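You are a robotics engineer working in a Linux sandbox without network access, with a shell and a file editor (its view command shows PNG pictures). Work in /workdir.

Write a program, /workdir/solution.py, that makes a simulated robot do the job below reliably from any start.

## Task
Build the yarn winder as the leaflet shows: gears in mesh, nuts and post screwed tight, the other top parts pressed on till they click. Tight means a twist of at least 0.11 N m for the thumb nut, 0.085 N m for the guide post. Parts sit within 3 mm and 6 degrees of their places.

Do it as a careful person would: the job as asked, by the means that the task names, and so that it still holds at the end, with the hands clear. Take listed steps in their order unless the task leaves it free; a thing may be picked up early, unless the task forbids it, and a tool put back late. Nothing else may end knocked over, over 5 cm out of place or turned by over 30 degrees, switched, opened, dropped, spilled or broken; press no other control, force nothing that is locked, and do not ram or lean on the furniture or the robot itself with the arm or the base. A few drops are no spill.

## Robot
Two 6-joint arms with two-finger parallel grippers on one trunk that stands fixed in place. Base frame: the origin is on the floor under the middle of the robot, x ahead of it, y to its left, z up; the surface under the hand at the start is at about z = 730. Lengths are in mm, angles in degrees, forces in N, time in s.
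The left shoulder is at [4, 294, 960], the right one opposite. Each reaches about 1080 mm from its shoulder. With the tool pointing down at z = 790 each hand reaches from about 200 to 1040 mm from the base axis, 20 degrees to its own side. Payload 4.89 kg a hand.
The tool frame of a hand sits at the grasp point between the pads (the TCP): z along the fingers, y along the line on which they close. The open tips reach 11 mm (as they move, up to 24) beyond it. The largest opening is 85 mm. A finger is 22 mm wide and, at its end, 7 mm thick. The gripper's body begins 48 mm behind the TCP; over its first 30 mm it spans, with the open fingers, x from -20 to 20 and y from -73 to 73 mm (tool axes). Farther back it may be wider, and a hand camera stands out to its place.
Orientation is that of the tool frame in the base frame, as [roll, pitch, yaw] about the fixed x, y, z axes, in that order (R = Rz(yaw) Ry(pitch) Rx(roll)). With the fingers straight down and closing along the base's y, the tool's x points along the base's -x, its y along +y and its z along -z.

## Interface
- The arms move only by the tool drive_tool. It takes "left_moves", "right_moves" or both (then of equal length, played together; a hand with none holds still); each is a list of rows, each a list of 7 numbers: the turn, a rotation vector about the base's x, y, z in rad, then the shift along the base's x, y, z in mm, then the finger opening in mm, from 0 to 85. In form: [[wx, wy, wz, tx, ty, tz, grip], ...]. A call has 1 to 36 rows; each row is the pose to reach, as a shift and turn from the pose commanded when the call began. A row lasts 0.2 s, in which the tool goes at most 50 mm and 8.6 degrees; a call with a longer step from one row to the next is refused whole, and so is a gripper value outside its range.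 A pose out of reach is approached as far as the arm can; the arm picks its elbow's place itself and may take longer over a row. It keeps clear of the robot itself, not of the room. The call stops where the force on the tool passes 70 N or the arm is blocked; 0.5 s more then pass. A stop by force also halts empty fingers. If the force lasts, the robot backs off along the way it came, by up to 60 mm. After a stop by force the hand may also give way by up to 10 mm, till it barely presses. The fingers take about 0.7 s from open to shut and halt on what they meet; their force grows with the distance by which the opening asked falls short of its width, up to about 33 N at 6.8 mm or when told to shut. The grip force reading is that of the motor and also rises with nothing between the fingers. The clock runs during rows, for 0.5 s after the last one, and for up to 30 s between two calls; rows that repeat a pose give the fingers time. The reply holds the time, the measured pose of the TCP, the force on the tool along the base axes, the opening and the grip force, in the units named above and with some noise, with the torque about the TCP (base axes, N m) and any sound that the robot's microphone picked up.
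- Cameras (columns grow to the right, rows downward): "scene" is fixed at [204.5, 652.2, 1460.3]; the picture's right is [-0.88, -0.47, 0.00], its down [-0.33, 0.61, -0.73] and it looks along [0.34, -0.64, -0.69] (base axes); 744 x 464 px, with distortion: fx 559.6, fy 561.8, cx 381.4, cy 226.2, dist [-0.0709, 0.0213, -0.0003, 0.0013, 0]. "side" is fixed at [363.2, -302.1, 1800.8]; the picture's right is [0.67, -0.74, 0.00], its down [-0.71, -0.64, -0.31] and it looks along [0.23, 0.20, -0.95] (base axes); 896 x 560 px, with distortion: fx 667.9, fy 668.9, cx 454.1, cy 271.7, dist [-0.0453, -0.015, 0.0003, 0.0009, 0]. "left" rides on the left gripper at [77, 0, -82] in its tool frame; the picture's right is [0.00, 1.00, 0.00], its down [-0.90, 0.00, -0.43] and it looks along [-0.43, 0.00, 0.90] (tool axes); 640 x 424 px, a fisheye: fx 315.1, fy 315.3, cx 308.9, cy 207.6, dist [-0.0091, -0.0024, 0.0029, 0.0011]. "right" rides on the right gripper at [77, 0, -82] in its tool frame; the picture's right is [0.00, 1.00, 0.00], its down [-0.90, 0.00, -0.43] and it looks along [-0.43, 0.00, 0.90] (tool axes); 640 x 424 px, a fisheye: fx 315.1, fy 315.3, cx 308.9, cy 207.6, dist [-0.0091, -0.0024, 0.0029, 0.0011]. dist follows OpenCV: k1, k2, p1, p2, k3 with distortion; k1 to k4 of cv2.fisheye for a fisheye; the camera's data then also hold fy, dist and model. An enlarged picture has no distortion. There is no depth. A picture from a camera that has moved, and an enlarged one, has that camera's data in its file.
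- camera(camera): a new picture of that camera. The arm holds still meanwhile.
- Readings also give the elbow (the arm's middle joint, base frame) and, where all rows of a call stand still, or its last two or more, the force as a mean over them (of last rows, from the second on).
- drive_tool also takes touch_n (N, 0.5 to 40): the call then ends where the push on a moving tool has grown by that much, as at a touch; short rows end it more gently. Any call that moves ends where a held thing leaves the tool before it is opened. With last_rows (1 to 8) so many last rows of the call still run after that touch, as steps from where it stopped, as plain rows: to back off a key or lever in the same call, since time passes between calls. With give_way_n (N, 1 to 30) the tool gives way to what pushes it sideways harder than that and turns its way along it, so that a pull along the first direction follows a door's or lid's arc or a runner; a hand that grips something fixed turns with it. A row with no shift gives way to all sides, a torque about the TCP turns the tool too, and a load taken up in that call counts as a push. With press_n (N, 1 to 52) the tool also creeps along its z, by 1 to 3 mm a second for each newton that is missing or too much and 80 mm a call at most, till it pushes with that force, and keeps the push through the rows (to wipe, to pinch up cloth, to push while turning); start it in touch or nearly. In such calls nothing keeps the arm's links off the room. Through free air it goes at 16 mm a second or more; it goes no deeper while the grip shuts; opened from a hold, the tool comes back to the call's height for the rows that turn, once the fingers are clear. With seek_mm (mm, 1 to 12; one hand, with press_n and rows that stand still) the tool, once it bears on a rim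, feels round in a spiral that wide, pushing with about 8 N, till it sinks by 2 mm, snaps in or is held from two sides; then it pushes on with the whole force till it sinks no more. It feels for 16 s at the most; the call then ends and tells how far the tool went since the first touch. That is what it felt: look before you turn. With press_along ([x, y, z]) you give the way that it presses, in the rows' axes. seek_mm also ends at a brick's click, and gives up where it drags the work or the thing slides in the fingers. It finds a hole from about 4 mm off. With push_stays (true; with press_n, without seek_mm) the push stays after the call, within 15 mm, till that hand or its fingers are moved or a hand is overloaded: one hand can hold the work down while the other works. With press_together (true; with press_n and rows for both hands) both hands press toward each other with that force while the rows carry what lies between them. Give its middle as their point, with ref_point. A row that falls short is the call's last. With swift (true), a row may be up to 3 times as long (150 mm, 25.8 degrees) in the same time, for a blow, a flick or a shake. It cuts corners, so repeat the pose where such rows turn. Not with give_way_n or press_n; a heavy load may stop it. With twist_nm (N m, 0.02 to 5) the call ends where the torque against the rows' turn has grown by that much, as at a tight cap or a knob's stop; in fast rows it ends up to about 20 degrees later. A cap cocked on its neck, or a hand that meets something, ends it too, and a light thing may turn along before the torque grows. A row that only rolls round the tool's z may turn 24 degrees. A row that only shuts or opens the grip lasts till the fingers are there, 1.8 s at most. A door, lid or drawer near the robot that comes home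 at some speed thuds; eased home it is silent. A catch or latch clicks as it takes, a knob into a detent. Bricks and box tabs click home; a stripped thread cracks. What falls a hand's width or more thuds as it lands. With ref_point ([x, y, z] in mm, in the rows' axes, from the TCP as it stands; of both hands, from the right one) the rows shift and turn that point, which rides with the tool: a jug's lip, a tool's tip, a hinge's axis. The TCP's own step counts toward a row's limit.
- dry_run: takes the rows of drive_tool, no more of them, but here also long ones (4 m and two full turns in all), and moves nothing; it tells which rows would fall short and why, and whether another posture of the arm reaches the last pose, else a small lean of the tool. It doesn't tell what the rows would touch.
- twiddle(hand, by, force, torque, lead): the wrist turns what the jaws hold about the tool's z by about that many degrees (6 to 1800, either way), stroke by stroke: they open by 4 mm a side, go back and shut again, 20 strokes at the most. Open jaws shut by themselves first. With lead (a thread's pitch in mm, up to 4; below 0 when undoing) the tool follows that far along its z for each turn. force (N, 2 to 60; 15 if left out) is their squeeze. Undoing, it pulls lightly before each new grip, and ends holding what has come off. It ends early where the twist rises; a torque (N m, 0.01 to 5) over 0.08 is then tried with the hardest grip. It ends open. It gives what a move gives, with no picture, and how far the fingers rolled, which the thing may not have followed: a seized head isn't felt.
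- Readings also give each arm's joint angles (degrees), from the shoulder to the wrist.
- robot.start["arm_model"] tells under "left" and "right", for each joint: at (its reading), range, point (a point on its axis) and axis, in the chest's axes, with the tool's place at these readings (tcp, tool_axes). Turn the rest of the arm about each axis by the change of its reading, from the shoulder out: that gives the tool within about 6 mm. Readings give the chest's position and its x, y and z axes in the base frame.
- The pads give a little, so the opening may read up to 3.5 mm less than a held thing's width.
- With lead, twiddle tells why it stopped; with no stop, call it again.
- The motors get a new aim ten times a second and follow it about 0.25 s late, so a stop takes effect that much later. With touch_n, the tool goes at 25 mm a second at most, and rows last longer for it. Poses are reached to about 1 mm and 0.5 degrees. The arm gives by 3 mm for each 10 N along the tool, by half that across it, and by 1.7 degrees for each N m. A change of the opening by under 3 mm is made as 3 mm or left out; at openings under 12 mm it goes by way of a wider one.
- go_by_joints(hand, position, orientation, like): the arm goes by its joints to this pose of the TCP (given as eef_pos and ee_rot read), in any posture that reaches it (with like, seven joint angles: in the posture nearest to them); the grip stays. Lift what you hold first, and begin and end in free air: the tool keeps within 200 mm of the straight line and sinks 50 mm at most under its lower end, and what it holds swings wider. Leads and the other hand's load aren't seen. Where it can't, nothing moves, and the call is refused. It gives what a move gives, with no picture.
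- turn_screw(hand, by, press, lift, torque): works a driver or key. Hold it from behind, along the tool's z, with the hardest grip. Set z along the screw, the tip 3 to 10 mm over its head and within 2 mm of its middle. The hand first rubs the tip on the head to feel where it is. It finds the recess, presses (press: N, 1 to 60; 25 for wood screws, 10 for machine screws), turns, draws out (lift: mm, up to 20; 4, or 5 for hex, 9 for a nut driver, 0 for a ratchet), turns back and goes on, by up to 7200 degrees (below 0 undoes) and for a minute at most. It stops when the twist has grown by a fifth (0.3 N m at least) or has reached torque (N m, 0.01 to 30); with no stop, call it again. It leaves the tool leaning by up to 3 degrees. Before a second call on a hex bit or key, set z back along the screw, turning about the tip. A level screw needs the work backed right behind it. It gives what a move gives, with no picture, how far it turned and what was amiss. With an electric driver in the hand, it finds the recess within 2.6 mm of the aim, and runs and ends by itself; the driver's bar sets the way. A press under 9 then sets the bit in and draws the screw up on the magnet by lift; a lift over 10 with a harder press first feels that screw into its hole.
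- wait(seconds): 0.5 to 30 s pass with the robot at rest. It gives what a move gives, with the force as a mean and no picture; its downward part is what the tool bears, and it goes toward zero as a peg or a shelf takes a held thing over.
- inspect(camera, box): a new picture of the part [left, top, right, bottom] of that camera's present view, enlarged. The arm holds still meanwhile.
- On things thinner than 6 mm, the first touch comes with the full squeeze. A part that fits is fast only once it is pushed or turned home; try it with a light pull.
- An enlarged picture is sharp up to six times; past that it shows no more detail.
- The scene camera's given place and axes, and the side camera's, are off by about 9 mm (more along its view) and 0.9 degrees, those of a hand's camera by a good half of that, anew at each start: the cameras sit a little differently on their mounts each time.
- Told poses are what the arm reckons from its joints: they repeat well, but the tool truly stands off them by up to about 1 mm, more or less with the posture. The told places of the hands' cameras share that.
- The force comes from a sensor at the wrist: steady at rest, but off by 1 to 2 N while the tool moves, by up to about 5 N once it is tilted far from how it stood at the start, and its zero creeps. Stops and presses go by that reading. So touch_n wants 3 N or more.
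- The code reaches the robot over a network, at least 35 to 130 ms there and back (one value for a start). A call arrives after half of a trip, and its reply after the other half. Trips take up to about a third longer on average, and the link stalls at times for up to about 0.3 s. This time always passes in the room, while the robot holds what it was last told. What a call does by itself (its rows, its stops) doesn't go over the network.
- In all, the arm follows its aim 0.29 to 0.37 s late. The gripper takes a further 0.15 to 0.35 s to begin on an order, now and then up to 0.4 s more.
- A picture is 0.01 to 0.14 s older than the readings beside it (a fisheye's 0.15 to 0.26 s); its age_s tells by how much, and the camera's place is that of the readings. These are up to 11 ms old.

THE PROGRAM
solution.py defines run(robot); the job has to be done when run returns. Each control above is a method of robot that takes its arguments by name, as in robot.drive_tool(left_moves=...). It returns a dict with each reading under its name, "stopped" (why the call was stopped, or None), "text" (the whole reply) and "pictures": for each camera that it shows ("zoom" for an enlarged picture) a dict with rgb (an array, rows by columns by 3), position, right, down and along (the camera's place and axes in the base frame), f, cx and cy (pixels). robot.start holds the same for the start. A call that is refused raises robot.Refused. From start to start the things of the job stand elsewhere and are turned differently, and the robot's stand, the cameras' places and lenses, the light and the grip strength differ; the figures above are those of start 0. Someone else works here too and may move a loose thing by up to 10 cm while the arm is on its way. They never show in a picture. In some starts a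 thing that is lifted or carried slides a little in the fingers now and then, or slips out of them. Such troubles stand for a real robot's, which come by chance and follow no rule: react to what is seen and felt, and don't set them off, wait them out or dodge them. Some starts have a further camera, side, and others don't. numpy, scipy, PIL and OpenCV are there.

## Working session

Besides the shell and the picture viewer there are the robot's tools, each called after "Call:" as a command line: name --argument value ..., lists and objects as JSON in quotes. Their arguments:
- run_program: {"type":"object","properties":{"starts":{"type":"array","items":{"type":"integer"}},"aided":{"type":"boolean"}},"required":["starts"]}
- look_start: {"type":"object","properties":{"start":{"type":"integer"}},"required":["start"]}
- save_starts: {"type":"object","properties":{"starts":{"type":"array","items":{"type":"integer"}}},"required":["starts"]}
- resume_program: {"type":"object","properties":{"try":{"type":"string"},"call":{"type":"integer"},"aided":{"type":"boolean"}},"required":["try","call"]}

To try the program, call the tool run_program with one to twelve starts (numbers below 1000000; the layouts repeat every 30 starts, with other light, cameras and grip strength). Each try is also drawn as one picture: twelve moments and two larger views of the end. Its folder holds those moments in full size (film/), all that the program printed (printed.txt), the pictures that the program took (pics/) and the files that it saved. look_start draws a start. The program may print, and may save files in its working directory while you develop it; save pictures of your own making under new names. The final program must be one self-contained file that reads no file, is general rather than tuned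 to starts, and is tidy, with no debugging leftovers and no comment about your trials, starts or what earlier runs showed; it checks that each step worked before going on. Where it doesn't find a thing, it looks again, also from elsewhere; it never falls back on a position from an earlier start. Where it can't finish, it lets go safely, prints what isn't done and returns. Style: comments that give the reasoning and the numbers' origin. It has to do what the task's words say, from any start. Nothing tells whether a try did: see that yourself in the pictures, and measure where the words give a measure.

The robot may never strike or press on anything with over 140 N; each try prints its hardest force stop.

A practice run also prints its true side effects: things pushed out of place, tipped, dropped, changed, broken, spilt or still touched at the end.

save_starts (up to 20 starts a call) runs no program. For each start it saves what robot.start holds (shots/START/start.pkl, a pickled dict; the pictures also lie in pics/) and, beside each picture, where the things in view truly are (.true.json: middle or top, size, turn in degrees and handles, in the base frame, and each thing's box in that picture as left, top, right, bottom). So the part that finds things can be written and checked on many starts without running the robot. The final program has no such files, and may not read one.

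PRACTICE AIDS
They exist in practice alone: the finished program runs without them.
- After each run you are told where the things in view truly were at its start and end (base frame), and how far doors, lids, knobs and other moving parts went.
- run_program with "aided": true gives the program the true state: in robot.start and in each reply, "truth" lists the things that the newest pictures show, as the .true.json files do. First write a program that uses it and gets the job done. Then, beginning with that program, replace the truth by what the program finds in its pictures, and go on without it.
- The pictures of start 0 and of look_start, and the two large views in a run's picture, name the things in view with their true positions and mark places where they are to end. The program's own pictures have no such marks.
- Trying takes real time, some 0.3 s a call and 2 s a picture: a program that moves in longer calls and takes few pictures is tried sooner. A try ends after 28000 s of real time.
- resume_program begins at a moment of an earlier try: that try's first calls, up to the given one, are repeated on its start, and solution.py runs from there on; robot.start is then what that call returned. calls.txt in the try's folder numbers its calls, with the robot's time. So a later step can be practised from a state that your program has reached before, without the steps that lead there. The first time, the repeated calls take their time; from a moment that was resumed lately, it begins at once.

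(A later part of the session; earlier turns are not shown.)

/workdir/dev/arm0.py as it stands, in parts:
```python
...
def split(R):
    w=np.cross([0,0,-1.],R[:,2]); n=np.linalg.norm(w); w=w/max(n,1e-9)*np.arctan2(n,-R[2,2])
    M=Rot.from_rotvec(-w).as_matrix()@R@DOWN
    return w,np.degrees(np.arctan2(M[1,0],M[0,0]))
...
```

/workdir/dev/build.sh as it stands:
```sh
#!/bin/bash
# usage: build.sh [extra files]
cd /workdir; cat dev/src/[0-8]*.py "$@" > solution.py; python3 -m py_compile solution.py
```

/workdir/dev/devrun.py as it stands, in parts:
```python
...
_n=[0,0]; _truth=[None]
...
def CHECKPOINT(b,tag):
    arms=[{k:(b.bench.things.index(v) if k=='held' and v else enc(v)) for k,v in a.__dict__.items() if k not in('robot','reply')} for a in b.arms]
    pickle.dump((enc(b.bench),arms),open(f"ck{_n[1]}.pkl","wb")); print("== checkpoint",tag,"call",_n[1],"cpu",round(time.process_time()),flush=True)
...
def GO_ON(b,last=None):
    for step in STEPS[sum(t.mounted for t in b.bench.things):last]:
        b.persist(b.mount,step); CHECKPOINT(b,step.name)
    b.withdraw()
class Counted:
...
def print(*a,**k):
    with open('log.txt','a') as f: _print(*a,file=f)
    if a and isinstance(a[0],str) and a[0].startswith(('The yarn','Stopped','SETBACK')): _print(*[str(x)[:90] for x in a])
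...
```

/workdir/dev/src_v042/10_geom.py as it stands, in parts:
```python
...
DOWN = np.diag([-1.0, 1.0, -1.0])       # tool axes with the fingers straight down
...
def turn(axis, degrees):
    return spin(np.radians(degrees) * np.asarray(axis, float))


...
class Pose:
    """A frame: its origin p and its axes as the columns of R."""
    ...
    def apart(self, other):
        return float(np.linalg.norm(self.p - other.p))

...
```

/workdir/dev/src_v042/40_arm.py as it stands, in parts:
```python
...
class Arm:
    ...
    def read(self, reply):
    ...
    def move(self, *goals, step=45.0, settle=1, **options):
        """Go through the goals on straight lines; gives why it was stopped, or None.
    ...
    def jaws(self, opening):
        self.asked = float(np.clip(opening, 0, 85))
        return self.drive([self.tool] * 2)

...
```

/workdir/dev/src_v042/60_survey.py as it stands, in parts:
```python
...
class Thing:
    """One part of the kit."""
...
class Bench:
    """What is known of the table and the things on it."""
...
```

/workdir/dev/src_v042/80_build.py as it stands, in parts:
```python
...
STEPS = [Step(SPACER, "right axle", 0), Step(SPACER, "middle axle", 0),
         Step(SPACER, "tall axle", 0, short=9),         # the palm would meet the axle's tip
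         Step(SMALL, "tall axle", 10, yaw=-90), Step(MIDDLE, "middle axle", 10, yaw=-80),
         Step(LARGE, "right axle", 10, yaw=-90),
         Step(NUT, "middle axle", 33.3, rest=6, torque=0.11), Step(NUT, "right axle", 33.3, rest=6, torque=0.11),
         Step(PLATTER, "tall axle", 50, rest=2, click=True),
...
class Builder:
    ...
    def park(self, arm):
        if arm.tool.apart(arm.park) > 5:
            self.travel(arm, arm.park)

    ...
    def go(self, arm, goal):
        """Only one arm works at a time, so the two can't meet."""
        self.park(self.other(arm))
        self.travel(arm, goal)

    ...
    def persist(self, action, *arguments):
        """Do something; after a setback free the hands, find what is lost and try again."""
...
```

```bash
cd /workdir && sed -n 915,1122p solution.py
```

```text
    count, labels = cv2.connectedComponents(cv2.morphologyEx(odd, cv2.MORPH_CLOSE, np.ones((3, 3))))
    patches = (labels == label for label in range(1, count))
    return [Spot(view, points[patch], contrast[patch]) for patch in patches if patch.sum() * grain ** 2 > 50]


def rolled(pose, span, count):
    """So many poses, turned about this one's axis by up to half the span either way."""
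    return [pose @ Pose([0, 0, 0], turn(Z, a)) for a in (np.arange(count) - count // 2) * span / count]


def centred(kind, middle, R):
    return Pose(middle - R @ kind.shape.middle, R)


def resting(kind, point, lying, step):
    """The poses that a part can have with its middle over a point of the surface that bears it."""
    if not lying:
        return rolled(Pose(point), kind.period, 12 if kind is EYE else 6 if kind.period < 360 else 1)
    tilt, height = kind.rest
    # The eye can also lie with its ring on edge, which lifts that end.
    leans = [turn(Y, tilt)] + [turn(Y, 87) @ turn(Z, 90)] * (kind is EYE)
    return [centred(kind, point + height * Z, turn(Z, a) @ lean)
            for lean in leans for a in np.arange(0, 180 if kind.even else 360, step)]


def settled(kind, pose, point):
    """Of the poses in which a part rests over a point of the table, the one turned most like this."""
    axis, height = np.sign(pose.axis[2]) * Z, kind.height / 2
    if kind.lies(pose):
        axis, height = turn(Z, heading(pose.axis)) @ turn(Y, kind.rest[0]) @ Z, kind.rest[1]
    return centred(kind, point + height * Z, spin(swing(pose.axis, axis)) @ pose.R)


def propose(spot, table, kinds, hidden, crowded):
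    """What a spot may be: (kind, pose) for each kind and way of resting that has its colour and size.

    In a `crowded` place the spot may hold a second part of that colour."""
    view, found = spot.view, []
    grain = max(0.5, 1 / view.px_per_mm(spot.frame.p))
    for kind in (kind for kind in kinds if mismatch(spot.colour, kind) < 1.4):
        for lying in (False, True) if kind.rest else (False,):
            height = kind.rest[1] if lying else kind.height / 2
            point = view.on_plane(view.project(spot.frame.p), table + height) - height * Z
            poses = resting(kind, point, lying, 12)
            # The kind's outline, laid on the spot's plane, has to be about as long as the spot.
            outline = view.on_plane(view.project(poses[0] @ kind.surface), spot.frame.p[2])
            length = max(cv2.minAreaRect(outline[:, :2].astype(np.float32))[1])
            if 0.4 < spot.size.max() / length < (2.3 if crowded else 1.45):
                reach = 5 + max(length - spot.size.max(), crowded * (spot.size.max() - length)) / 2
                found.append((kind, search(view, kind.shape, poses, reach, grain, hidden)[0][1]))
    return found


def likeness(view, kind, pose, hidden):
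    """How well a picture bears out a part in this pose, from 0 to 1; None if it doesn't show the place."""
    middle = pose @ kind.shape.middle
    inside = pose @ kind.core
    shown = view.shows(inside, 2) & ~behind(inside, view.cam.p, hidden, 0)
    if shown.mean() < 0.7:
        return None
    # The table's colour is taken close by, where it has the same light, but clear of the winder.
    for gaps in ((15, 35), (80, 130)):
        around = np.vstack([circle(max(kind.radius, kind.height / 2) + gap, 0, 5)[0] for gap in gaps]) + middle
        around = view.on_plane(view.project(around), TABLE)
        around = around[view.shows(around, 2) & ~behind(around, view.cam.p, hidden, 0)]
        if len(around) > 15:
            break
    else:
        return None
    table = table_colour(sample(view.colour, view.project(around)))
    colour = np.median(sample(view.colour, view.project(inside[shown])), axis=0) - table
    edges = search(view, kind.shape, [pose], 2.5, max(0.5, 1 / view.px_per_mm(middle)), hidden)[0][0]
    return edges / (1 + 0.3 * mismatch(colour, kind) ** 3)


def find_crank(view, pose, step):
    """The large gear's pose, turned by a multiple of `step` so that its crank pin is where it is seen."""
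    def rating(pin):
        # The pin has edges, and its top is the one bright thing on that circle that isn't red.
        brightness, redness, _ = sample(view.colour, view.project(pin @ circle(1.5, 30, 1)[0])).mean(0)
        return search(view, CRANK_PIN, [pin], 0.4, 0.4)[0][0] + (brightness - redness) / 4

    return max(rolled(pose, 360, 360 // step), key=lambda gear: rating(gear @ Pose(CRANK)))


def fit_resting(view, kind, point, reach, hidden):
    """(score, exact pose) of a part near a point of the surface that bears it."""
    freedom, results = [3 * X, 3 * Y, 0.3 * Z], []
    for lying in (False, True) if kind.rest else (False,):
        found = search(view, kind.shape, resting(kind, point, lying, 8), reach, 0.7, hidden)
        # A lying part looks much the same end for end, so the best pose of either way is tried.
        reverse = [item for item in found if item[1].axis @ found[0][1].axis < 0]
        for _, pose in found[:1] + reverse[:1]:
            turns = [5 * Z] if lying or len(found) > 1 else []
            if lying:
                # The eye's ring needn't lie level.
                rolls = rolled(pose, 90, 9) if kind is EYE else [pose]
                poses = [roll.turned(turn(Z, yaw), pose @ kind.shape.middle)
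                         for roll in rolls for yaw in range(-6, 7, 2)]
                pose = search(view, kind.shape, poses, 4, 0.4, hidden)[0][1]
                turns += [8 * pose.axis] * (kind is EYE)
            # A collar shows as an edge along over a third of its rim, a nut's plain top along a tenth.
            if not lying and kind is NUT and search(view, COLLAR, [pose], 1.2, 0.3, hidden)[0][0] > 0.23:
                pose = flipped(kind, pose)
            pose, support = refine(view, kind.shape, pose, motions(freedom, turns), 1.5, hidden)
            score = likeness(view, kind, pose, hidden)
            results.append((support, support if score is None else score, pose))
    _, score, pose = max(results, key=lambda item: item[0] + item[1])
    # The teeth leave the large gear's turn open by multiples of 12 degrees.
    return score, find_crank(view, pose, 12) if kind is LARGE else pose


def fit_held(view, kind, pose):
    """The pose of a part between the pads, last known as `pose`, and the share of contour seen."""
    x, y, z = view.tool.R.T
    middle = pose @ kind.shape.middle
    twist = [3 * pose.axis] if kind.period < 360 else []

    def fitted(poses):
        found = search(view, kind.shape, poses, 2.0, 0.4, up=z)[0][1]
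        if kind.period < 360:
            found = search(view, kind.shape, rolled(found, min(kind.period, 64), 15), 2.5, 0.3, up=z)[0][1]
        return refine(view, kind.shape, found, motions([0.5 * x, 0.5 * y, 0.5 * z], [y] + twist), 0.6)

    # Mostly it sits as it did. Else its weight has drawn it down or swung it about the line between the pads.
    best, support = fitted([pose])
    rating = support + 0.05
    for drops in ((0, 2, 4), (6, 8, 10, 12)):
        slid, seen = fitted([pose.turned(turn(y, tilt), middle) + -drop * Z
                             for drop in drops for tilt in range(-20, 21, 4)])
        shift = slid @ kind.shape.middle - middle
        # A shift along the line of sight hardly shows, so a flaw of the model can feign it.
        doubt = 0.015 * abs(shift @ unit(middle - view.cam.p))
        if seen - doubt > rating:
            best, support, rating = slid, seen, seen - doubt
    return best, support


def fit_mounted(view, kind, seated, rise, hidden):
    """The pose of a part on its pin, up to `rise` over its seat, and the share of contour seen."""
    twist = [3 * Z] if kind.period < 360 else []
    poses = [pose + height * Z for height in np.arange(-1, rise)
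             for pose in rolled(seated, min(kind.period, 40), 9 if twist else 1)]
    # The pin sets the part's place to 0.5 mm, so the slant of the view tells its height.
    pose = search(view, kind.shape, poses, 0.3, 0.3, hidden)[0][1]
    pose = Pose([*seated.p[:2], pose.p[2]], pose.R)
    return refine(view, kind.shape, pose, motions([0.2 * X, 0.2 * Y, 2 * Z], twist), 0.8, hidden)


def colour_hull(views, kind, low, high, hidden):
    """The likeliest middles of a part in the box from low to high: where all views show its colour."""
    points = np.stack(np.meshgrid(*(np.arange(a, b, 4.0) for a, b in zip(low, high)), indexing="ij"), -1)
    hits, looks = np.zeros((2, *points.shape[:3]))
    for view in views:
        _, colour, shown = top_view(view, TABLE, 300, 6.0)
        contrast = cv2.GaussianBlur(view.colour - table_colour(colour[shown]), (0, 0), 1.2)
        alike = (mismatch(contrast, kind) < 1.3) & off_table(contrast, 1.0)
        seen = view.shows(points) & ~behind(points, view.cam.p, hidden, 0)
        hits += seen * sample(alike.astype(np.float32), view.project(points))
        looks += seen
    hull = gaussian_filter((hits / (looks + 1)) ** 3, max(kind.radius, kind.height / 2) / 8)
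    peaks = hull == maximum_filter(hull, 7)
    peaks &= hull > hull.max() / 8
    return points[peaks][np.argsort(-hull[peaks])[:8]]


def borne_out(views, kind, pose, hidden):
    """A part's likeness over those of the views that show its place from above; None if none does."""
    scores = [likeness(view, kind, pose, hidden) for view in views if unit(view.cam.p - pose.p)[2] > 0.6]
    scores = [score for score in scores if score is not None]
    return sum(scores) / (len(scores) + 0.3) if scores else None


def triangulate(views, kind, pose, reach, hidden):
    """The pose shifted to where the rays meet along which the views see the part."""
    weights, pulls = 0.01 * np.eye(3), np.zeros(3)
    for view in views:
        score, seen = search(view, kind.shape, [pose], reach, 1.0, hidden)[0]
        ray = unit(seen @ kind.shape.middle - view.cam.p)
        across = score ** 3 * (np.eye(3) - np.outer(ray, ray))
        weights, pulls = weights + 10 * across, pulls + 10 * across @ (seen.p - pose.p)
    return pose + np.linalg.solve(weights, pulls)


def fit_perched(views, kind, low, high, hidden):
    """(score, pose) of a part in the box from low to high; dropped onto something, it may lean any way."""
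    def rating(pose):
        return borne_out(views, kind, pose, hidden) or 0

    turns = [turn(Z, a) @ turn(Y, tilt) for tilt in range(0, 181 if kind is NUT else 121 if kind.rest else 61, 15)
             for a in np.linspace(0, 360, 1 + int(24 * np.sin(np.radians(tilt))), False)]
    count, found = 4 if kind.period < 360 else 1, []
    for middle in colour_hull(views, kind, low, high, hidden):
        poses = [pose for R in turns for pose in rolled(centred(kind, middle, R), kind.period, count)]
        for view in [view for view in views if likeness(view, kind, poses[0], hidden) is not None][:3]:
            found += [triangulate(views, kind, pose, 8, hidden)
                      for _, pose in search(view, kind.shape, poses, 6 + kind.height / 6, 1.0)[:2]]
    results = [(0.0, Pose(low))]
    for pose in sorted(found, key=rating)[-4:]:
        for reach in (5, 2.5):
            for view in views:
                pose = refine(view, kind.shape, pose, motions(np.eye(3), 3 * np.eye(3)), 2.0, hidden)[0]
            pose = triangulate(views, kind, pose, reach, hidden)
        results.append((rating(pose), pose))
    score, pose = max(results, key=lambda item: item[0])
    return score, find_crank(views[0], pose, 12) if kind is LARGE and score else pose
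```

```bash
cd /workdir && python3 - <<'EOF'
import glob, os, sys
sys.path.insert(0,'/tmp')
from PIL import Image, ImageDraw
def pics(d):
    files = sorted(glob.glob(d + '/pics/*.png'), key=lambda f: (int(os.path.basename(f).split('_')[0]), f))
    return [f for f in files if not os.path.basename(f).startswith('000')]
a=pics('runs/042_start111'); b=pics('runs/036_start21')
sel=[a[5],a[8],a[104],a[105],a[113],a[177],b[5],b[8]]+b[104:108]
im=Image.new('RGB',(4*440,3*440))
for i,f in enumerate(sel):
    t=Image.open(f).convert('RGB'); t=t.resize((440,int(440*t.height/t.width)))
    ImageDraw.Draw(t).text((3,3),f[5:],fill=(255,0,255)); im.paste(t,(i%4*440,i//4*440))
im.save('/tmp/o.png')
EOF
sed -n 1,80p dev/src/80_build.py | grep -n "# dev" ; grep -n "# dev$" dev/src/*.py
```

```text
dev/src/60_survey.py:210:        print("   same", round(support, 2), "slid", round(seen, 2), (shift @ view.tool.R).round(1), round(doubt, 2))  # dev
dev/src/60_survey.py:404:                print("   took", thing.kind.name, crowded, round(score, 2), thing.middle.round(), TRUTH(thing.kind, thing.pose))  # dev
dev/src/60_survey.py:422:                print("struck", thing.kind.name, round(score, 2), TRUTH(thing.kind, thing.pose))  # dev
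dev/src/80_build.py:128:        print("cal", arm.name, (CAMERA.inv() @ mount).p.round(1), base.p.round(1), round(heading(base.R[:, 0]), 2), round(scatter, 2), count)  # dev
dev/src/80_build.py:160:        print("stock", edges, [k.name for k in KINDS if self.bench.missing(k)], [(t.kind.name, t.middle.round().tolist(), bool(t.upright)) for t in self.bench.things])  # dev
dev/src/80_build.py:196:        print("locate", kind.name, arm.name, (pose @ kind.shape.middle).round(1), round(score, 2), TRUTH(kind, pose))  # dev
dev/src/80_build.py:202:            DEBUG(view, kind.shape, pose, "lost")  # dev
dev/src/80_build.py:215:        PERCHED(self, views, kind, low, high, score, pose)  # dev
dev/src/80_build.py:274:        print("looked for", kind.name, [k.name for k in KINDS if self.bench.missing(k)], [t.middle.round().tolist() for t in self.bench.things if t.kind is kind], len(bench.strangers))  # dev
dev/src/80_build.py:371:            print("plan", purpose, arm.name, tuple(planned.way), round(planned.opening), goal.p.round())  # dev
dev/src/80_build.py:393:        print("grip", round(arm.opening, 1), round(grasp.width, 1), arm.reply[arm.name + "_gripper_force"], (reached.p - grasp.tool.p).round(1), arm.reply[arm.name + "_wrist_force"])  # dev
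dev/src/80_build.py:415:        HOLD(arm, view, pose, support)  # dev
dev/src/80_build.py:431:        print("set down", (arm.tool.p - tool.p).round(1), arm.reply["stopped"] is not None, arm.reply[arm.name + "_wrist_force"])  # dev
dev/src/80_build.py:462:            print("put on", step.name, arm.name, (goal.inv() @ arm.tool @ arm.hold).p.round(2), arm.reply["stopped"], arm.reply[arm.name + "_wrist_force"])  # dev
dev/src/80_build.py:492:            print("twiddle", (goal.inv() @ arm.tool @ arm.hold).p.round(2), reply["fingers rolled"], reply["stopped"], np.degrees(lean_and_yaw(arm.tool.R)[0]).round(1))  # dev
dev/src/80_build.py:508:                print("press", force, arm.tool.p.round(2), arm.reply["stopped"], arm.reply[arm.name + "_wrist_force"])  # dev
dev/src/80_build.py:531:        print("seen", step.name, (goal.inv() @ pose).p.round(2), round(heading((goal.inv() @ pose).R[:, 0]), 1), round(support, 2), TRUTH(kind, pose))  # dev
dev/src/80_build.py:532:        DEBUG(view, kind.shape, pose, "seen")  # dev
dev/src/80_build.py:580:            print("pull held", arm.reply["stopped"], arm.reply[arm.name + "_wrist_force"])  # dev
dev/src/80_build.py:593:        DEBUG(view, LARGE.shape, gear.pose, "crank")  # dev
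dev/src/80_build.py:596:        print("crank", round(heading(gear.pose.R[:, 0]), 1), step.place.round(1), TRUTH(LARGE, gear.pose))  # dev
dev/src/80_build.py:607:            print("wound", round(angle, 1), arm.reply["stopped"], arm.reply[arm.name + "_wrist_force"])  # dev
dev/src/80_build.py:616:        print("teeth", round(heading((arm.base.inv() @ gear).R[:, 0]), 1), TRUTH(LARGE, gear))  # dev
dev/src/80_build.py:617:        DEBUG(view, LARGE.shape, gear, "teeth")  # dev
dev/src/80_build.py:655:                CHECKPOINT(self, "put")  # dev
dev/src/80_build.py:680:                print("SETBACK", setback)  # dev
dev/src/80_build.py:681:                if not isinstance(setback, Setback): print("SETBACK", __import__("traceback").format_exc())  # dev
dev/src/80_build.py:703:        CHECKPOINT(builder, "survey")  # dev
dev/src/80_build.py:706:            CHECKPOINT(builder, left[0].name)  # dev
```

View /tmp/o.png

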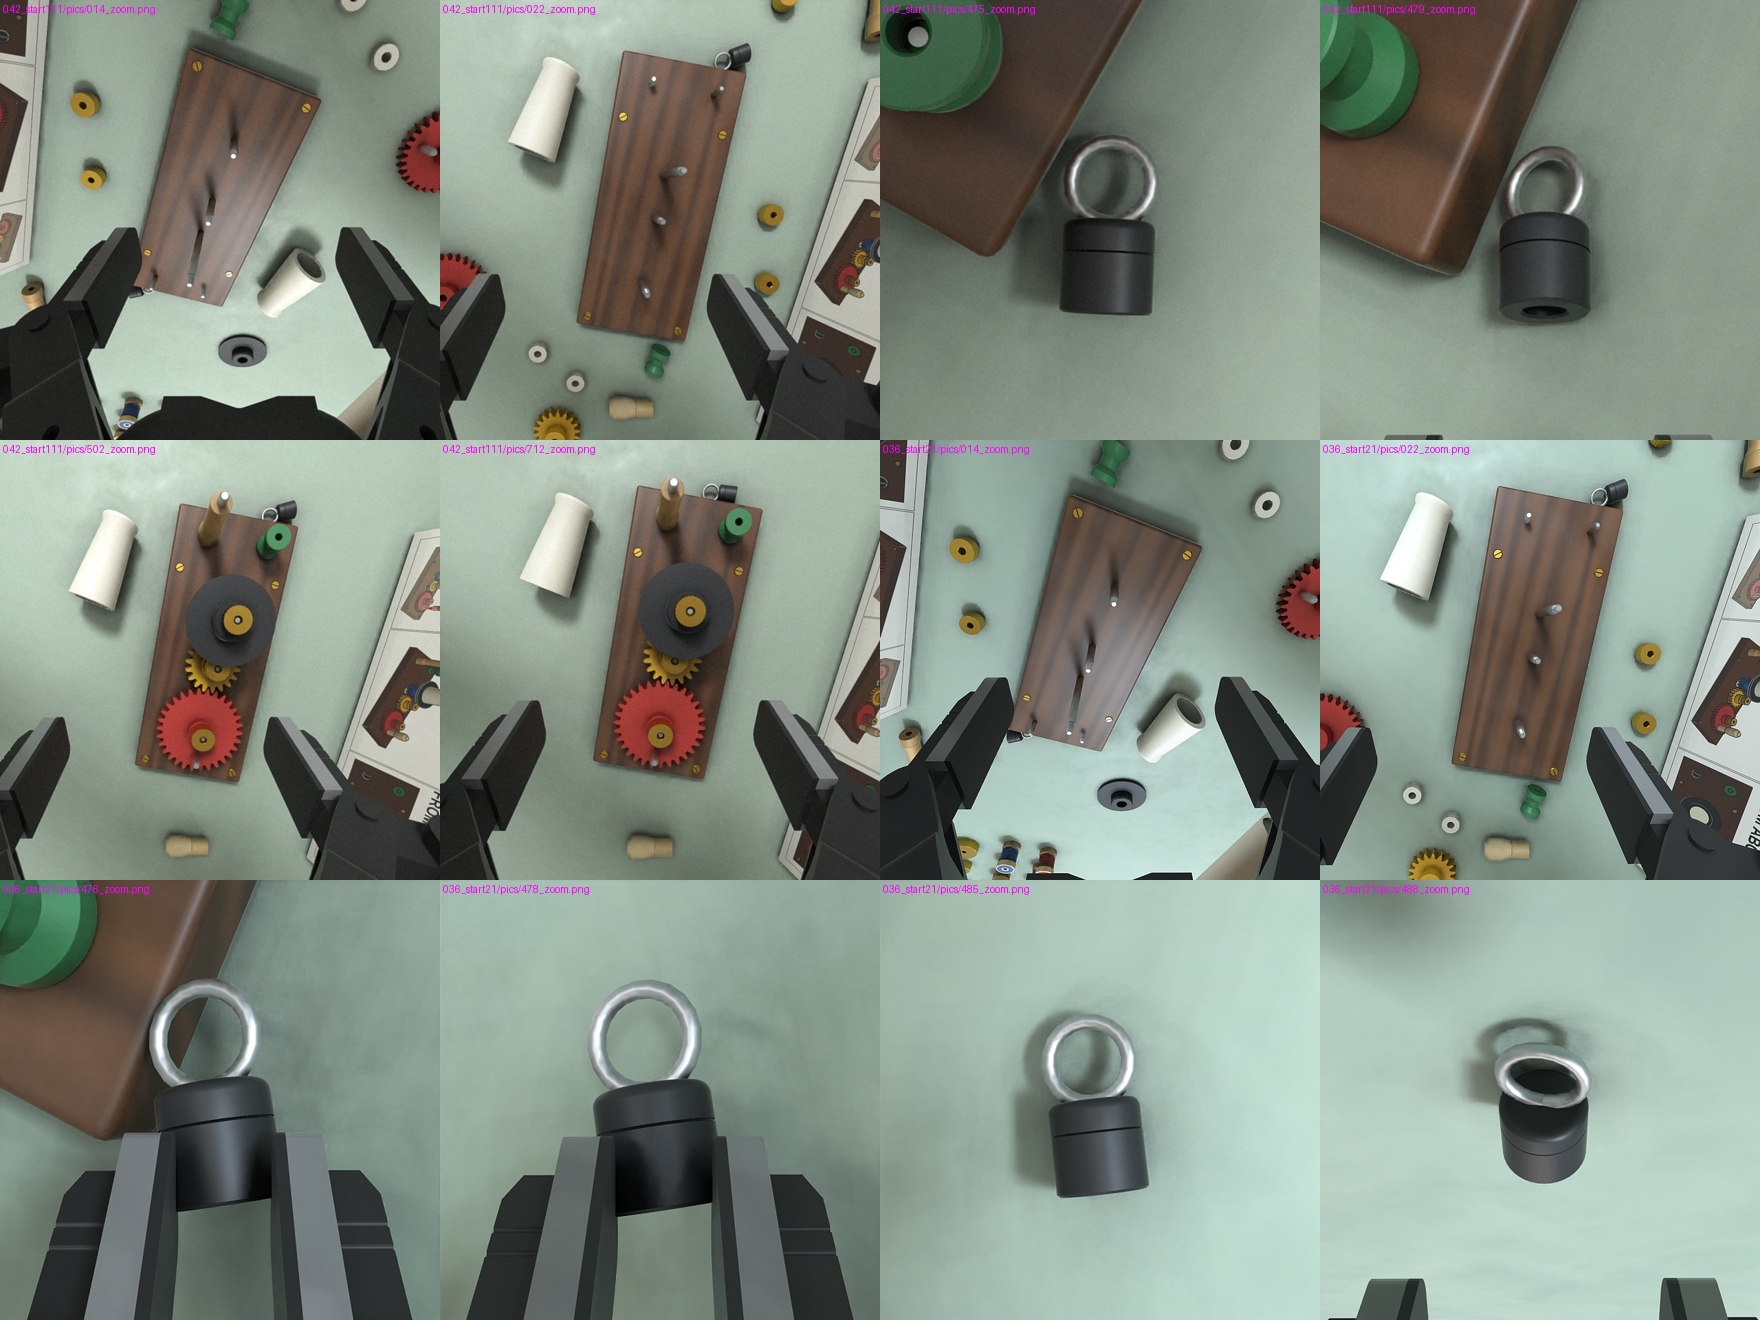

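```bash
cd /workdir && cat > dev/r_fresh.py <<'EOF'
_bi=Bench.__init__
def _init(self,base,*a):
    _bi(self,base,*a)
    for step in STEPS[:DONE]:
        t=Thing(step.kind,base@Pose(step.place,turn(Z,step.yaw))); t.mounted=True; self.things.append(t)
Bench.__init__=_init
def run(robot):
    b=Builder(Counted(robot)); _n[1]=CALL
    R=b.arms[0].robot; R.start={'pictures':{n:R.camera(camera=n)['pictures'][n] for n in('left','right')}}
    for a in b.arms:
        a.move(Pose([*a.tool.p[:2],max(a.tool.p[2],960)],a.tool.R)); a.jaws(85); b.park(a)
    b.setbacks=2
    base=None
    b.go(b.arms[0],Pose([560,50,1050],DOWN)); b.setbacks=0
    b.persist(b.survey); CHECKPOINT(b,'survey')
    GO_ON(b,LAST)
EOF
cat > /tmp/par.py <<'EOF'
DONE=12; LAST=13; CALL=417
EOF
dev/build.sh dev/devrun.py /tmp/par.py dev/r_fresh.py; sed -n 405,422p runs/042_start111/calls.txt | tr '\n' ';'
```

```text
405 1227.5 s inspect;406 1232.6 s drive_tool;407 1236.7 s drive_tool;408 1236.8 s inspect;409 1238.0 s drive_tool;410 1240.6 s drive_tool;411 1242.9 s drive_tool;412 1245.2 s drive_tool;413 1246.3 s drive_tool;414 1247.4 s drive_tool;415 1248.5 s drive_tool;416 1250.0 s drive_tool;417 1251.2 s drive_tool;418 1251.3 s inspect;419 1256.4 s drive_tool;420 1258.3 s drive_tool;421 1261.8 s drive_tool;422 1263.9 s drive_tool;
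```

Call:
resume_program --try "042_start111" --call 417 --aided true

```text
start 111: the program crashed; ended at 1256 s after 5 calls; force stops 0; side effects: none; picture: runs/043_start111/film.png
truly, at the start (base frame, mm): gear spacer middle [717.0, -253.0, 735.0], turned 10.0 degrees; gear spacer middle [811.0, -435.0, 735.0], turned -163.0 degrees; gear spacer middle [665.0, -222.0, 735.0], turned -174.0 degrees; large gear middle [552.0, -165.0, 745.0], turned 4.0 degrees; middle gear middle [704.0, -325.0, 741.0], turned 155.0 degrees; small gear middle [908.0, -397.0, 755.0], turned 173.0 degrees; thumb nut middle [918.0, -87.0, 736.0], turned 76.0 degrees; thumb nut middle [902.0, -7.0, 736.0], turned 115.0 degrees; thumb nut middle [861.0, 214.0, 736.0], turned -172.0 degrees; crank handle middle [789.0, -273.0, 741.0], turned 5.0 degrees; yarn platter middle [634.0, 241.0, 738.0], turned -11.0 degrees; winding cone middle [639.0, 56.0, 752.0], turned 79.0 degrees; tension spool middle [810.0, -204.0, 741.0], turned -7.0 degrees; guide post middle [956.0, 232.0, 740.0], turned 100.0 degrees; guide eye middle [818.0, 145.0, 738.0], turned -105.0 degrees
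truly, at the end (base frame, mm): gear spacer middle [770.0, -32.0, 755.0], turned 9.0 degrees; gear spacer middle [770.0, 14.0, 755.0], turned -165.0 degrees; gear spacer middle [770.0, -105.0, 755.0], turned 132.0 degrees; large gear middle [770.0, -105.0, 775.0], turned -90.0 degrees; middle gear middle [770.0, -32.0, 771.0], turned -140.0 degrees; small gear middle [770.0, 13.0, 785.0], turned -180.0 degrees; thumb nut middle [770.0, -105.0, 789.0], turned 117.0 degrees; thumb nut middle [770.0, -32.0, 789.0], turned 146.0 degrees; thumb nut middle [770.0, 14.0, 824.0], turned -171.0 degrees; crank handle middle [789.0, -273.0, 741.0], turned 5.0 degrees; yarn platter middle [770.0, 13.0, 808.0], turned -11.0 degrees; winding cone middle [639.0, 56.0, 752.0], turned 79.0 degrees; tension spool middle [805.0, 102.0, 765.0], turned -136.0 degrees; guide post middle [740.0, 102.0, 791.0], turned -42.0 degrees; guide eye middle [818.0, 145.0, 738.0], turned -105.0 degrees; yarn winder leaflet middle [1058.0, -61.0, 863.0], turned -93.0 degrees
Traceback (most recent call last):
  File "solution.py", line 2305, in run
    a.move(Pose([*a.tool.p[:2],max(a.tool.p[2],960)],a.tool.R)); a.jaws(85); b.park(a)
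    ~~~~~~^^^^^^^^^^^^^^^^^^^^^^^^^^^^^^^^^^^^^^^^^^^^^^^^^^^^^
  File "solution.py", line 700, in move
    raise Setback(f"the {self.name} arm falls short of a pose")
<run_path>.Setback: the right arm falls short of a pose
```

```bash
cd /workdir && python3 - <<'EOF'
s=open('dev/r_fresh.py').read()
s=s.replace("a.move(Pose([*a.tool.p[:2],max(a.tool.p[2],960)],a.tool.R)); a.jaws(85); b.park(a)",
"""if a.tool.apart(a.park)>5:
            a.move(Pose([*a.tool.p[:2],max(a.tool.p[2],890)],a.tool.R)); a.move(Pose([a.tool.p[0]-200,a.tool.p[1],960],a.tool.R)); a.jaws(85); b.park(a)""")
open('dev/r_fresh.py','w').write(s)
EOF
dev/build.sh dev/devrun.py /tmp/par.py dev/r_fresh.py
```

```text
(no output)
```

Call:
resume_program --try "042_start111" --call 417 --aided true

```text
start 111: the program ran to its end; ended at 1531 s after 184 calls; force stops 0; side effects: none; picture: runs/044_start111/film.png
truly, at the start (base frame, mm): gear spacer middle [717.0, -253.0, 735.0], turned 10.0 degrees; gear spacer middle [811.0, -435.0, 735.0], turned -163.0 degrees; gear spacer middle [665.0, -222.0, 735.0], turned -174.0 degrees; large gear middle [552.0, -165.0, 745.0], turned 4.0 degrees; middle gear middle [704.0, -325.0, 741.0], turned 155.0 degrees; small gear middle [908.0, -397.0, 755.0], turned 173.0 degrees; thumb nut middle [918.0, -87.0, 736.0], turned 76.0 degrees; thumb nut middle [902.0, -7.0, 736.0], turned 115.0 degrees; thumb nut middle [861.0, 214.0, 736.0], turned -172.0 degrees; crank handle middle [789.0, -273.0, 741.0], turned 5.0 degrees; yarn platter middle [634.0, 241.0, 738.0], turned -11.0 degrees; winding cone middle [639.0, 56.0, 752.0], turned 79.0 degrees; tension spool middle [810.0, -204.0, 741.0], turned -7.0 degrees; guide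 post middle [956.0, 232.0, 740.0], turned 100.0 degrees; guide eye middle [818.0, 145.0, 738.0], turned -105.0 degrees
truly, at the end (base frame, mm): large gear middle [770.0, -105.0, 775.0], turned -90.0 degrees; middle gear middle [770.0, -32.0, 771.0], turned -140.0 degrees; small gear middle [770.0, 13.0, 785.0], turned -180.0 degrees; thumb nut middle [770.0, -105.0, 789.0], turned 117.0 degrees; thumb nut middle [770.0, -32.0, 789.0], turned 146.0 degrees; thumb nut middle [770.0, 14.0, 824.0], turned -171.0 degrees; crank handle middle [789.0, -273.0, 741.0], turned 5.0 degrees; yarn platter middle [770.0, 13.0, 808.0], turned -11.0 degrees; winding cone middle [639.0, 56.0, 752.0], turned 79.0 degrees; tension spool middle [805.0, 102.0, 765.0], turned -136.0 degrees; guide post middle [740.0, 102.0, 791.0], turned -42.0 degrees; guide eye middle [740.0, 102.0, 838.0], turned 90.0 degrees
SETBACK the winder's base isn't to be seen
SETBACK the winder's base isn't to be seen
SETBACK the winder's base isn't to be seen
SETBACK the left arm falls short of a pose
SETBACK the winder's base isn't to be seen
SETBACK the left arm falls short of a pose
SETBACK the winder's base isn't to be seen
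SETBACK the winder's base isn't to be seen
```

```bash
cd /workdir && cut -c1-260 runs/044_start111/log.txt | head -120
```

```text
SHORT 430 left 17 0.2 from [ 520.  100. 1080.] at [ 520. -233. 1080.] to [ 520. -250. 1080.] lean [ 0. 15. -0.] yaw 0 [42.1, 61.9, 0.0, 2.1, 52.8, 80.1, 41.1] [333.0, 163.0, 1159.8] | 
SETBACK the winder's base isn't to be seen
SHORT 439 left 16 0.1 from [ 521.  100. 1080.] at [ 520. -234. 1080.] to [ 520. -250. 1080.] lean [ 0. 15. -0.] yaw 0 [42.2, 62.3, 0.0, 1.2, 52.4, 80.0, 41.2] [334.1, 162.1, 1158.0] | 
SETBACK the winder's base isn't to be seen
SHORT 447 left 19 0.2 from [ 497.  110. 1084.] at [ 509. -237. 1088.] to [ 511. -256. 1089.] lean [ 0. 15. -0.] yaw 0 [42.9, 61.4, 0.0, 1.6, 52.0, 80.1, 42.0] [329.0, 161.0, 1162.7] | 
SETBACK the winder's base isn't to be seen
SHORT 455 left 30 0.0 from [ 506.  107. 1089.] at [ 509. -236. 1085.] to [ 511. -266. 1085.] lean [ 0. 15. -0.] yaw 0 [42.8, 60.6, 0.0, 3.7, 53.2, 79.9, 41.9] [327.1, 162.9, 1168.0] | 
SETBACK the left arm falls short of a pose
SETBACK the winder's base isn't to be seen
SHORT 468 left 49 0.5 from [ 505.   51. 1114.] at [ 507. -234. 1096.] to [ 507. -282. 1094.] lean [ 0. 15. -0.] yaw 0 [42.7, 60.8, 0.0, 1.6, 51.5, 79.7, 42.2] [327.9, 162.9, 1166.9] | 
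SETBACK the left arm falls short of a pose
SETBACK the winder's base isn't to be seen
SETBACK the winder's base isn't to be seen
cal left [0.3 0.6 7.4] [769.7 -46.  749.6] 0.05 0.25 20
cal right [-0.5  2.2 12.2] [769.2 -46.3 750.3] 0.21 0.25 22
   took winding cone False 0.4 [634.  55. 752.] T:[5.1 1.  0.1] tilt 94/94 yaw 79.0/-96
   took crank handle False 0.39 [ 788. -274.  741.] T:[0.7 0.6 0.4] tilt 86/86 yaw 5.0/180
   took guide eye False 0.35 [818. 144. 738.] T:[0.3 0.9 0. ] tilt 98/98 yaw -105.0/36
stock [530.0, 396.0] [] [('spacer', [770.0, -105.0, 755.0], True), ('spacer', [770.0, -32.0, 755.0], True), ('spacer', [770.0, 14.0, 755.0], True), ('small gear', [770.0, 14.0, 785.0], True), ('middle gear', [770.0, -32.0, 771.0], True), ('large gear', [770.0,
== checkpoint survey call 531 cpu 14
locate guide eye left [817.6 146.1 738. ] 0.49 T:[ 0.9 -0.9  0.1] tilt 98/98 yaw -105.0/-28
plan shift left (188, 50, 5, True, False) 49 [651. 210. 740.]
locate guide eye left [817.1 146.9 738.1] 0.45 T:[ 1.4 -1.6 -0.1] tilt 98/98 yaw -105.0/49
plan shift left (200, 130, 0, False, False) 32 [660. 202. 740.]
locate guide eye left [817.5 145.7 738. ] 0.51 T:[ 1.  -0.5  0.1] tilt 98/98 yaw -105.0/80
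grip 17.2 18.0 24.7 [-0.2 -0.1 -1.5] [1.9, -2.1, 0.6]
   same 0.37 slid 0.49 [ 1.7 -1.3 -0.1] 0.01
   same 0.49 slid 0.37 [-1.8 -0.8  6.5] 0.1
hold guide eye 0.49 [ 1.7  -1.29 -0.09] [0.1 4.  0.1] 17.2 T:[ 1.3 -1.  -0.7] tilt 94/94 yaw -72.0/95 dbg 1
   same 0.38 slid 0.34 [-0.  -0.8 -0.1] 0.0
   same 0.38 slid 0.33 [-3.1 -0.8  4.8] 0.09
hold guide eye 0.38 [-0.12 -1.78 -0.01] [-4.7 -0.  -3.4] 17.2 T:[ 0.6 -0.3 -0.6] tilt 96/98 yaw -95.0/78 dbg 2
set down [ 0.7 -0.1  0. ] True [1.0, -2.5, 0.4]
locate guide eye left [645.8 192.  738. ] 0.46 T:[ 0.7 -0.7  0.1] tilt 98/98 yaw -101.0/-29
plan stand left (180, 58, 0, False, False) 32 [644. 194. 730.]
locate guide eye left [645.6 191.3 738. ] 0.58 T:[ 0.8 -0.   0.1] tilt 98/98 yaw -101.0/79
grip 17.6 18.0 23.2 [-0.5 -0.1  0.2] [-4.6, 1.2, 1.1]
   same 0.67 slid 0.67 [-0.1  0.4  0. ] 0.0
   same 0.67 slid 0.29 [ 5.8 -0.8  4.6] 0.01
hold guide eye 0.67 [-0.08  0.41  0.05] [-2.2  0.1  1.4] 17.6 T:[ 0.9 -0.9  0.5] tilt 98/98 yaw -95.0/87 dbg 3
   same 0.65 slid 0.34 [-1.8  0.3  2. ] 0.04
   same 0.65 slid 0.37 [-2.3  0.3  3.2] 0.06
hold guide eye 0.65 [ 0.04  0.43 -0.03] [ 0.5 -0.  -0.3] 17.6 T:[ 1.3 -0.1 -1. ] tilt 1/0 yaw 41.0/-139 dbg 4
set down [ 0.7 -0.4  3.6] True [2.2, -3.4, 0.6]
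locate guide eye left [642.7 193.1 747.1] 0.53 T:[ 0.3 -0.1  0.4] tilt 0/0 yaw 40.0/41
plan mount left (120, 0, 0, False, False) 32 [740. 103. 821.]
locate guide eye left [643.1 193.4 747.1] 0.49 T:[-0.1 -0.4  0.4] tilt 0/0 yaw 40.0/41
grip 18.0 18 24.5 [-0.1  0.2  1. ] [-0.8, 1.0, 1.1]
   same 0.7 slid 0.7 [-0.5  0.3 -0.1] 0.0
   same 0.7 slid 0.38 [-2.4  0.1  6.1] 0.09
hold guide eye 0.7 [-0.47  0.34 -0.05] [0.  0.1 0.3] 18.0 T:[-0.5 -0.6  0.8] tilt 0/0 yaw 40.0/-140 dbg 5
   same 0.69 slid 0.69 [ 0.   0.4 -0. ] 0.0
   same 0.69 slid 0.41 [-5.2 -1.6  6.1] 0.12
hold guide eye 0.69 [ 0.01  0.36 -0.04] [-0.   0.  -0.3] 18.0 T:[ 0.8 -0.9  1.6] tilt 0/1 yaw 90.0/-90 dbg 6
put on guide eye on the front stud left [-0.02  0.51 -0.12] stopped in row 7 (left hand): the force on the tool changed by as much as was asked; the commanded pose now lies on the row's line, as far along as the tool got [-0.9, 0.5, 1.6]
== checkpoint put call 584 cpu 23
press 13 [739.9 101.9 848.8] None [-3.3, 1.3, 12.6]
   [ 594 heard snap ]
press 20 [740.6 102.8 878.8] None [-4.8, -0.1, 19.1]
SHORT 595 left 5 0.1 from [741. 103. 879.] at [740. 103. 879.] to [741. 103. 884.] lean [-0. -0.  0.] yaw 30 [14.7, 41.2, 0.0, 72.7, 114.1, 89.8, 44.9] [328.9, 341.9, 1279.9] | 
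seen guide eye on the front stud [ 0.13  0.08 -0.64] 0.4 0.62 T:[ 0.4 -0.4  0. ] tilt 0/0 yaw 90.0/-90
== checkpoint guide eye on the front stud call 600 cpu 23
```

```bash
cd /workdir && cat > solution.py <<'EOF'
import numpy as np
def run(robot):
    print(robot.start["text"][:1200])
    for name in ("left","right"):
        if robot.start[name+"_eef_pos"][2] < 900:
            r = robot.inspect(camera=name, box=[200,120,420,340])
            print([t for t in (r["truth"]["things"] if isinstance(r["truth"],dict) else r["truth"]) if "eye" in t["name"]])
EOF
```

```text
(no output)
```

Call:
resume_program --try "042_start111" --call 429 --aided true

```text
start 111: the program ran to its end; ended at 1276 s after 1 calls; force stops 0; side effects: yw eye is still touched; picture: runs/045_start111/film.png
truly, at the start (base frame, mm): gear spacer middle [717.0, -253.0, 735.0], turned 10.0 degrees; gear spacer middle [811.0, -435.0, 735.0], turned -163.0 degrees; gear spacer middle [665.0, -222.0, 735.0], turned -174.0 degrees; large gear middle [552.0, -165.0, 745.0], turned 4.0 degrees; middle gear middle [704.0, -325.0, 741.0], turned 155.0 degrees; small gear middle [908.0, -397.0, 755.0], turned 173.0 degrees; thumb nut middle [918.0, -87.0, 736.0], turned 76.0 degrees; thumb nut middle [902.0, -7.0, 736.0], turned 115.0 degrees; thumb nut middle [861.0, 214.0, 736.0], turned -172.0 degrees; crank handle middle [789.0, -273.0, 741.0], turned 5.0 degrees; yarn platter middle [634.0, 241.0, 738.0], turned -11.0 degrees; winding cone middle [639.0, 56.0, 752.0], turned 79.0 degrees; tension spool middle [810.0, -204.0, 741.0], turned -7.0 degrees; guide post middle [956.0, 232.0, 740.0], turned 100.0 degrees; guide eye middle [818.0, 145.0, 738.0],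 turned -105.0 degrees
truly, at the end (base frame, mm): large gear middle [770.0, -105.0, 775.0], turned -90.0 degrees; middle gear middle [770.0, -32.0, 771.0], turned -140.0 degrees; small gear middle [770.0, 13.0, 785.0], turned -180.0 degrees; thumb nut middle [770.0, -105.0, 789.0], turned 117.0 degrees; thumb nut middle [770.0, -32.0, 789.0], turned 146.0 degrees; thumb nut middle [770.0, 14.0, 824.0], turned -171.0 degrees; crank handle middle [789.0, -273.0, 741.0], turned 5.0 degrees; yarn platter middle [770.0, 13.0, 808.0], turned -11.0 degrees; winding cone middle [639.0, 56.0, 752.0], turned 79.0 degrees; tension spool middle [805.0, 102.0, 765.0], turned -136.0 degrees; guide post middle [740.0, 102.0, 791.0], turned -42.0 degrees; guide eye middle [813.0, 143.0, 739.0], turned 112.0 degrees; braiding bobbin middle [777.0, 467.0, 748.0], turned -90.0 degrees; yarn winder leaflet middle [1058.0, -61.0, 863.0], turned -93.0 degrees; braiding bobbin middle [705.0, 467.0, 748.0], turned -90.0 degrees; largest counterweight middle [860.0, 495.0, 736.0], turned -90.0 degrees
clock: 1275.5
left_eef_pos: [838.2, 164.0, 763.5]
left_ee_rot: [-157.1, -29.3, -168.7]
left_wrist_force: [3.0, -1.9, 2.7]
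left_mean force: [2.2, -1.17, 2.27]
left_torque: [0.25, 0.16, -0.14]
left_gripper_width: 10.0
left_gripper_force: 0.6
left_joint angles: [0.5, 70.0, 0.0, 35.8, 81.6, 61.7, 11.8]
left_elbow: [459.1, 409.0, 1104.9]
right_eef_pos: [380.0, -400.0, 1080.6]
right_ee_rot: [-179.8, 0.0, 179.9]
right_wrist_force: [0.2, 0.2, 0.0]
right_mean force: [-0.15, -0.29, -0.01]
right_torque: [0.02, 0.03, -0.05]
right_gripper_width: 34.0
right_gripper_force: 0.0
right_joint angles: [-21.0, -28.1, 0.0, 119.9, 91.9, 90.1, -21.0]
right_elbow: [-124.9, -342.2, 1335.1]
left joints allow a turn about the tool's z of: [180.0, -160.0]
chest position: [-0.0, -0.0, 960.1]
chest axes: [[1.0, 0.0, 0.0], [0.0, 1.0, 0.0], [0.0, 0.0, 1.0]]
stopped in row 2 (left hand): the held thing left the tool; the commanded pose is now the measured one
[{'name': 'guide eye', 'centre': [814.0, 143.0, 739.0], 'size': [18.0, 21.0, 36.0], 'yaw': 113.0, 'tilt': 90, 'foot_top_z': [728.0, 750.0]}]
```

Call:
resume_program --try "042_start111" --call 455 --aided true

```text
start 111: the program ran to its end; ended at 1335 s after 1 calls; force stops 0; side effects: none; picture: runs/046_start111/film.png
truly, at the start (base frame, mm): gear spacer middle [717.0, -253.0, 735.0], turned 10.0 degrees; gear spacer middle [811.0, -435.0, 735.0], turned -163.0 degrees; gear spacer middle [665.0, -222.0, 735.0], turned -174.0 degrees; large gear middle [552.0, -165.0, 745.0], turned 4.0 degrees; middle gear middle [704.0, -325.0, 741.0], turned 155.0 degrees; small gear middle [908.0, -397.0, 755.0], turned 173.0 degrees; thumb nut middle [918.0, -87.0, 736.0], turned 76.0 degrees; thumb nut middle [902.0, -7.0, 736.0], turned 115.0 degrees; thumb nut middle [861.0, 214.0, 736.0], turned -172.0 degrees; crank handle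 middle [789.0, -273.0, 741.0], turned 5.0 degrees; yarn platter middle [634.0, 241.0, 738.0], turned -11.0 degrees; winding cone middle [639.0, 56.0, 752.0], turned 79.0 degrees; tension spool middle [810.0, -204.0, 741.0], turned -7.0 degrees; guide post middle [956.0, 232.0, 740.0], turned 100.0 degrees; guide eye middle [818.0, 145.0, 738.0], turned -105.0 degrees
truly, at the end (base frame, mm): gear spacer middle [770.0, 14.0, 755.0], turned -165.0 degrees; large gear middle [770.0, -105.0, 775.0], turned -90.0 degrees; middle gear middle [770.0, -32.0, 771.0], turned -140.0 degrees; small gear middle [770.0, 13.0, 785.0], turned -180.0 degrees; thumb nut middle [770.0, -105.0, 789.0], turned 117.0 degrees; thumb nut middle [770.0, -32.0, 789.0], turned 146.0 degrees; thumb nut middle [770.0, 14.0, 824.0], turned -171.0 degrees; crank handle middle [789.0, -273.0, 741.0], turned 5.0 degrees; yarn platter middle [770.0, 13.0, 808.0], turned -11.0 degrees; winding cone middle [639.0, 56.0, 752.0], turned 79.0 degrees; tension spool middle [805.0, 102.0, 765.0], turned -136.0 degrees; guide post middle [740.0, 102.0, 791.0], turned -42.0 degrees; guide eye middle [810.0, 142.0, 738.0], turned 151.0 degrees; braiding bobbin middle [777.0, 467.0, 748.0], turned -90.0 degrees; braiding bobbin middle [705.0, 467.0, 748.0], turned -90.0 degrees; largest counterweight middle [860.0, 495.0, 736.0], turned -90.0 degrees
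clock: 1335.1
left_eef_pos: [803.2, 168.8, 755.6]
left_ee_rot: [179.9, 46.6, 113.1]
left_wrist_force: [-1.4, -2.4, 1.3]
left_mean force: [-1.28, -2.69, 1.5]
left_torque: [0.4, -0.07, 0.29]
left_gripper_width: 49.2
left_gripper_force: 0.0
left_joint angles: [-3.8, 54.3, 0.0, 90.3, 163.8, 46.7, -63.0]
left_elbow: [405.1, 436.0, 1207.9]
right_eef_pos: [379.9, -400.1, 1080.6]
right_ee_rot: [-179.8, 0.0, 179.9]
right_wrist_force: [-0.1, 0.3, 0.0]
right_mean force: [0.07, 0.4, 0.07]
right_torque: [0.0, -0.02, -0.05]
right_gripper_width: 85.2
right_gripper_force: 0.0
right_joint angles: [-21.0, -28.1, 0.0, 119.9, 91.8, 90.1, -21.0]
right_elbow: [-124.9, -342.2, 1335.1]
left joints allow a turn about the tool's z of: [110.0, -230.0]
chest position: [-0.0, -0.0, 960.1]
chest axes: [[1.0, 0.0, 0.0], [0.0, 1.0, 0.0], [0.0, 0.0, 1.0]]
[{'name': 'guide eye', 'centre': [810.0, 142.0, 738.0], 'size': [18.0, 21.0, 36.0], 'yaw': 151.0, 'tilt': 98, 'foot_top_z': [725.0, 751.0]}]
```

```bash
cd /workdir && cp dev/final_042.py solution.py; ls runs/045_start111/pics runs/046_start111/pics | tail -20
```

```text
runs/045_start111/pics:
485_zoom.json
485_zoom.png

runs/046_start111/pics:
513_zoom.json
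513_zoom.png
```

```bash
cd /workdir && python3 - <<'EOF'
from PIL import Image
im=Image.new('RGB',(1200,600))
for i,f in enumerate(['runs/045_start111/pics/485_zoom.png','runs/046_start111/pics/513_zoom.png']):
    t=Image.open(f).convert('RGB').resize((600,600)); im.paste(t,(600*i,0))
im.save('/tmp/o.png')
EOF
awk '$1>=449 && $1<=660 && $4=="drive_tool"{printf "%s:%s ", $1,$2} $1>=449 && $1<=660 && $4!="drive_tool"{printf "* "}' runs/042_start111/calls.txt | fold -w 220
```

```text
* 450:1324.8 451:1328.7 452:1329.8 453:1331.9 454:1333.4 455:1335.1 456:1336.4 457:1338.0 458:1339.1 459:1343.1 460:1346.4 * 462:1348.4 * 464:1350.2 * 466:1353.7 * 468:1356.1 * 470:1360.5 * 472:1364.7 * 474:1367.1 * 476:
1393.7 477:1397.3 478:1401.2 479:1402.3 480:1404.4 481:1406.1 482:1407.6 483:1408.9 484:1410.6 485:1411.7 486:1415.8 * 488:1418.0 * 490:1419.9 * 492:1423.5 * 494:1425.7 * 496:1429.9 * 498:1434.1 * 500:1436.6 * 502:1464.4
 503:1467.4 504:1468.5 505:1470.6 506:1472.1 507:1474.0 508:1475.2 509:1476.9 510:1478.0 511:1481.6 512:1484.9 * 514:1486.7 * 516:1488.3 * 518:1491.9 * 520:1494.0 * 522:1498.2 * 524:1502.5 * 526:1504.6 * 528:1536.4 529:1
539.9 530:1544.1 531:1545.2 532:1547.3 533:1549.0 534:1550.4 535:1551.7 536:1553.4 537:1554.5 538:1558.8 * 540:1560.8 * 542:1562.4 * 544:1566.0 * 546:1568.4 * 548:1572.8 * 550:1577.0 * 552:1579.1 * 554:1604.2 555:1605.3 
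556:1608.9 557:1612.2 * 559:1614.2 * 561:1615.8 * 563:1619.4 * 565:1621.6 * 567:1626.0 * 569:1630.2 * 571:1632.6 * 573:1660.9 574:1664.4 575:1668.6 576:1670.5 577:1673.5 578:1675.2 579:1676.7 580:1678.0 581:1679.5 582:16
80.6 583:1684.9 * 585:1687.1 * 587:1688.7 * 589:1692.3 * 591:1694.5 * 593:1698.6 * 595:1703.1 * 597:1705.3 * 599:1730.8 600:1734.6 601:1739.4 602:1740.8 603:1742.0 604:1744.1 605:1746.7 606:1748.3 607:1749.6 608:1750.7 6
09:1752.2 610:1757.2 611:1758.7 * 613:1760.9 * 615:1762.7 * 617:1766.3 * 619:1768.5 * 621:1772.9 * 623:1777.1 * 625:1779.5 * 627:1811.2 628:1814.8 629:1818.9 630:1820.0 631:1822.1 632:1823.8 633:1825.4 634:1826.7 635:182
8.4 636:1829.5 637:1833.9 * 639:1835.9 * 641:1837.5 * 643:1841.1 * 645:1843.2 * 647:1847.4 * 649:1851.8 * 651:1854.2 * 653:1877.2 654:1880.0 655:1881.0 656:1883.1 657:1884.8 658:1888.1 * 660:1893.2 
```

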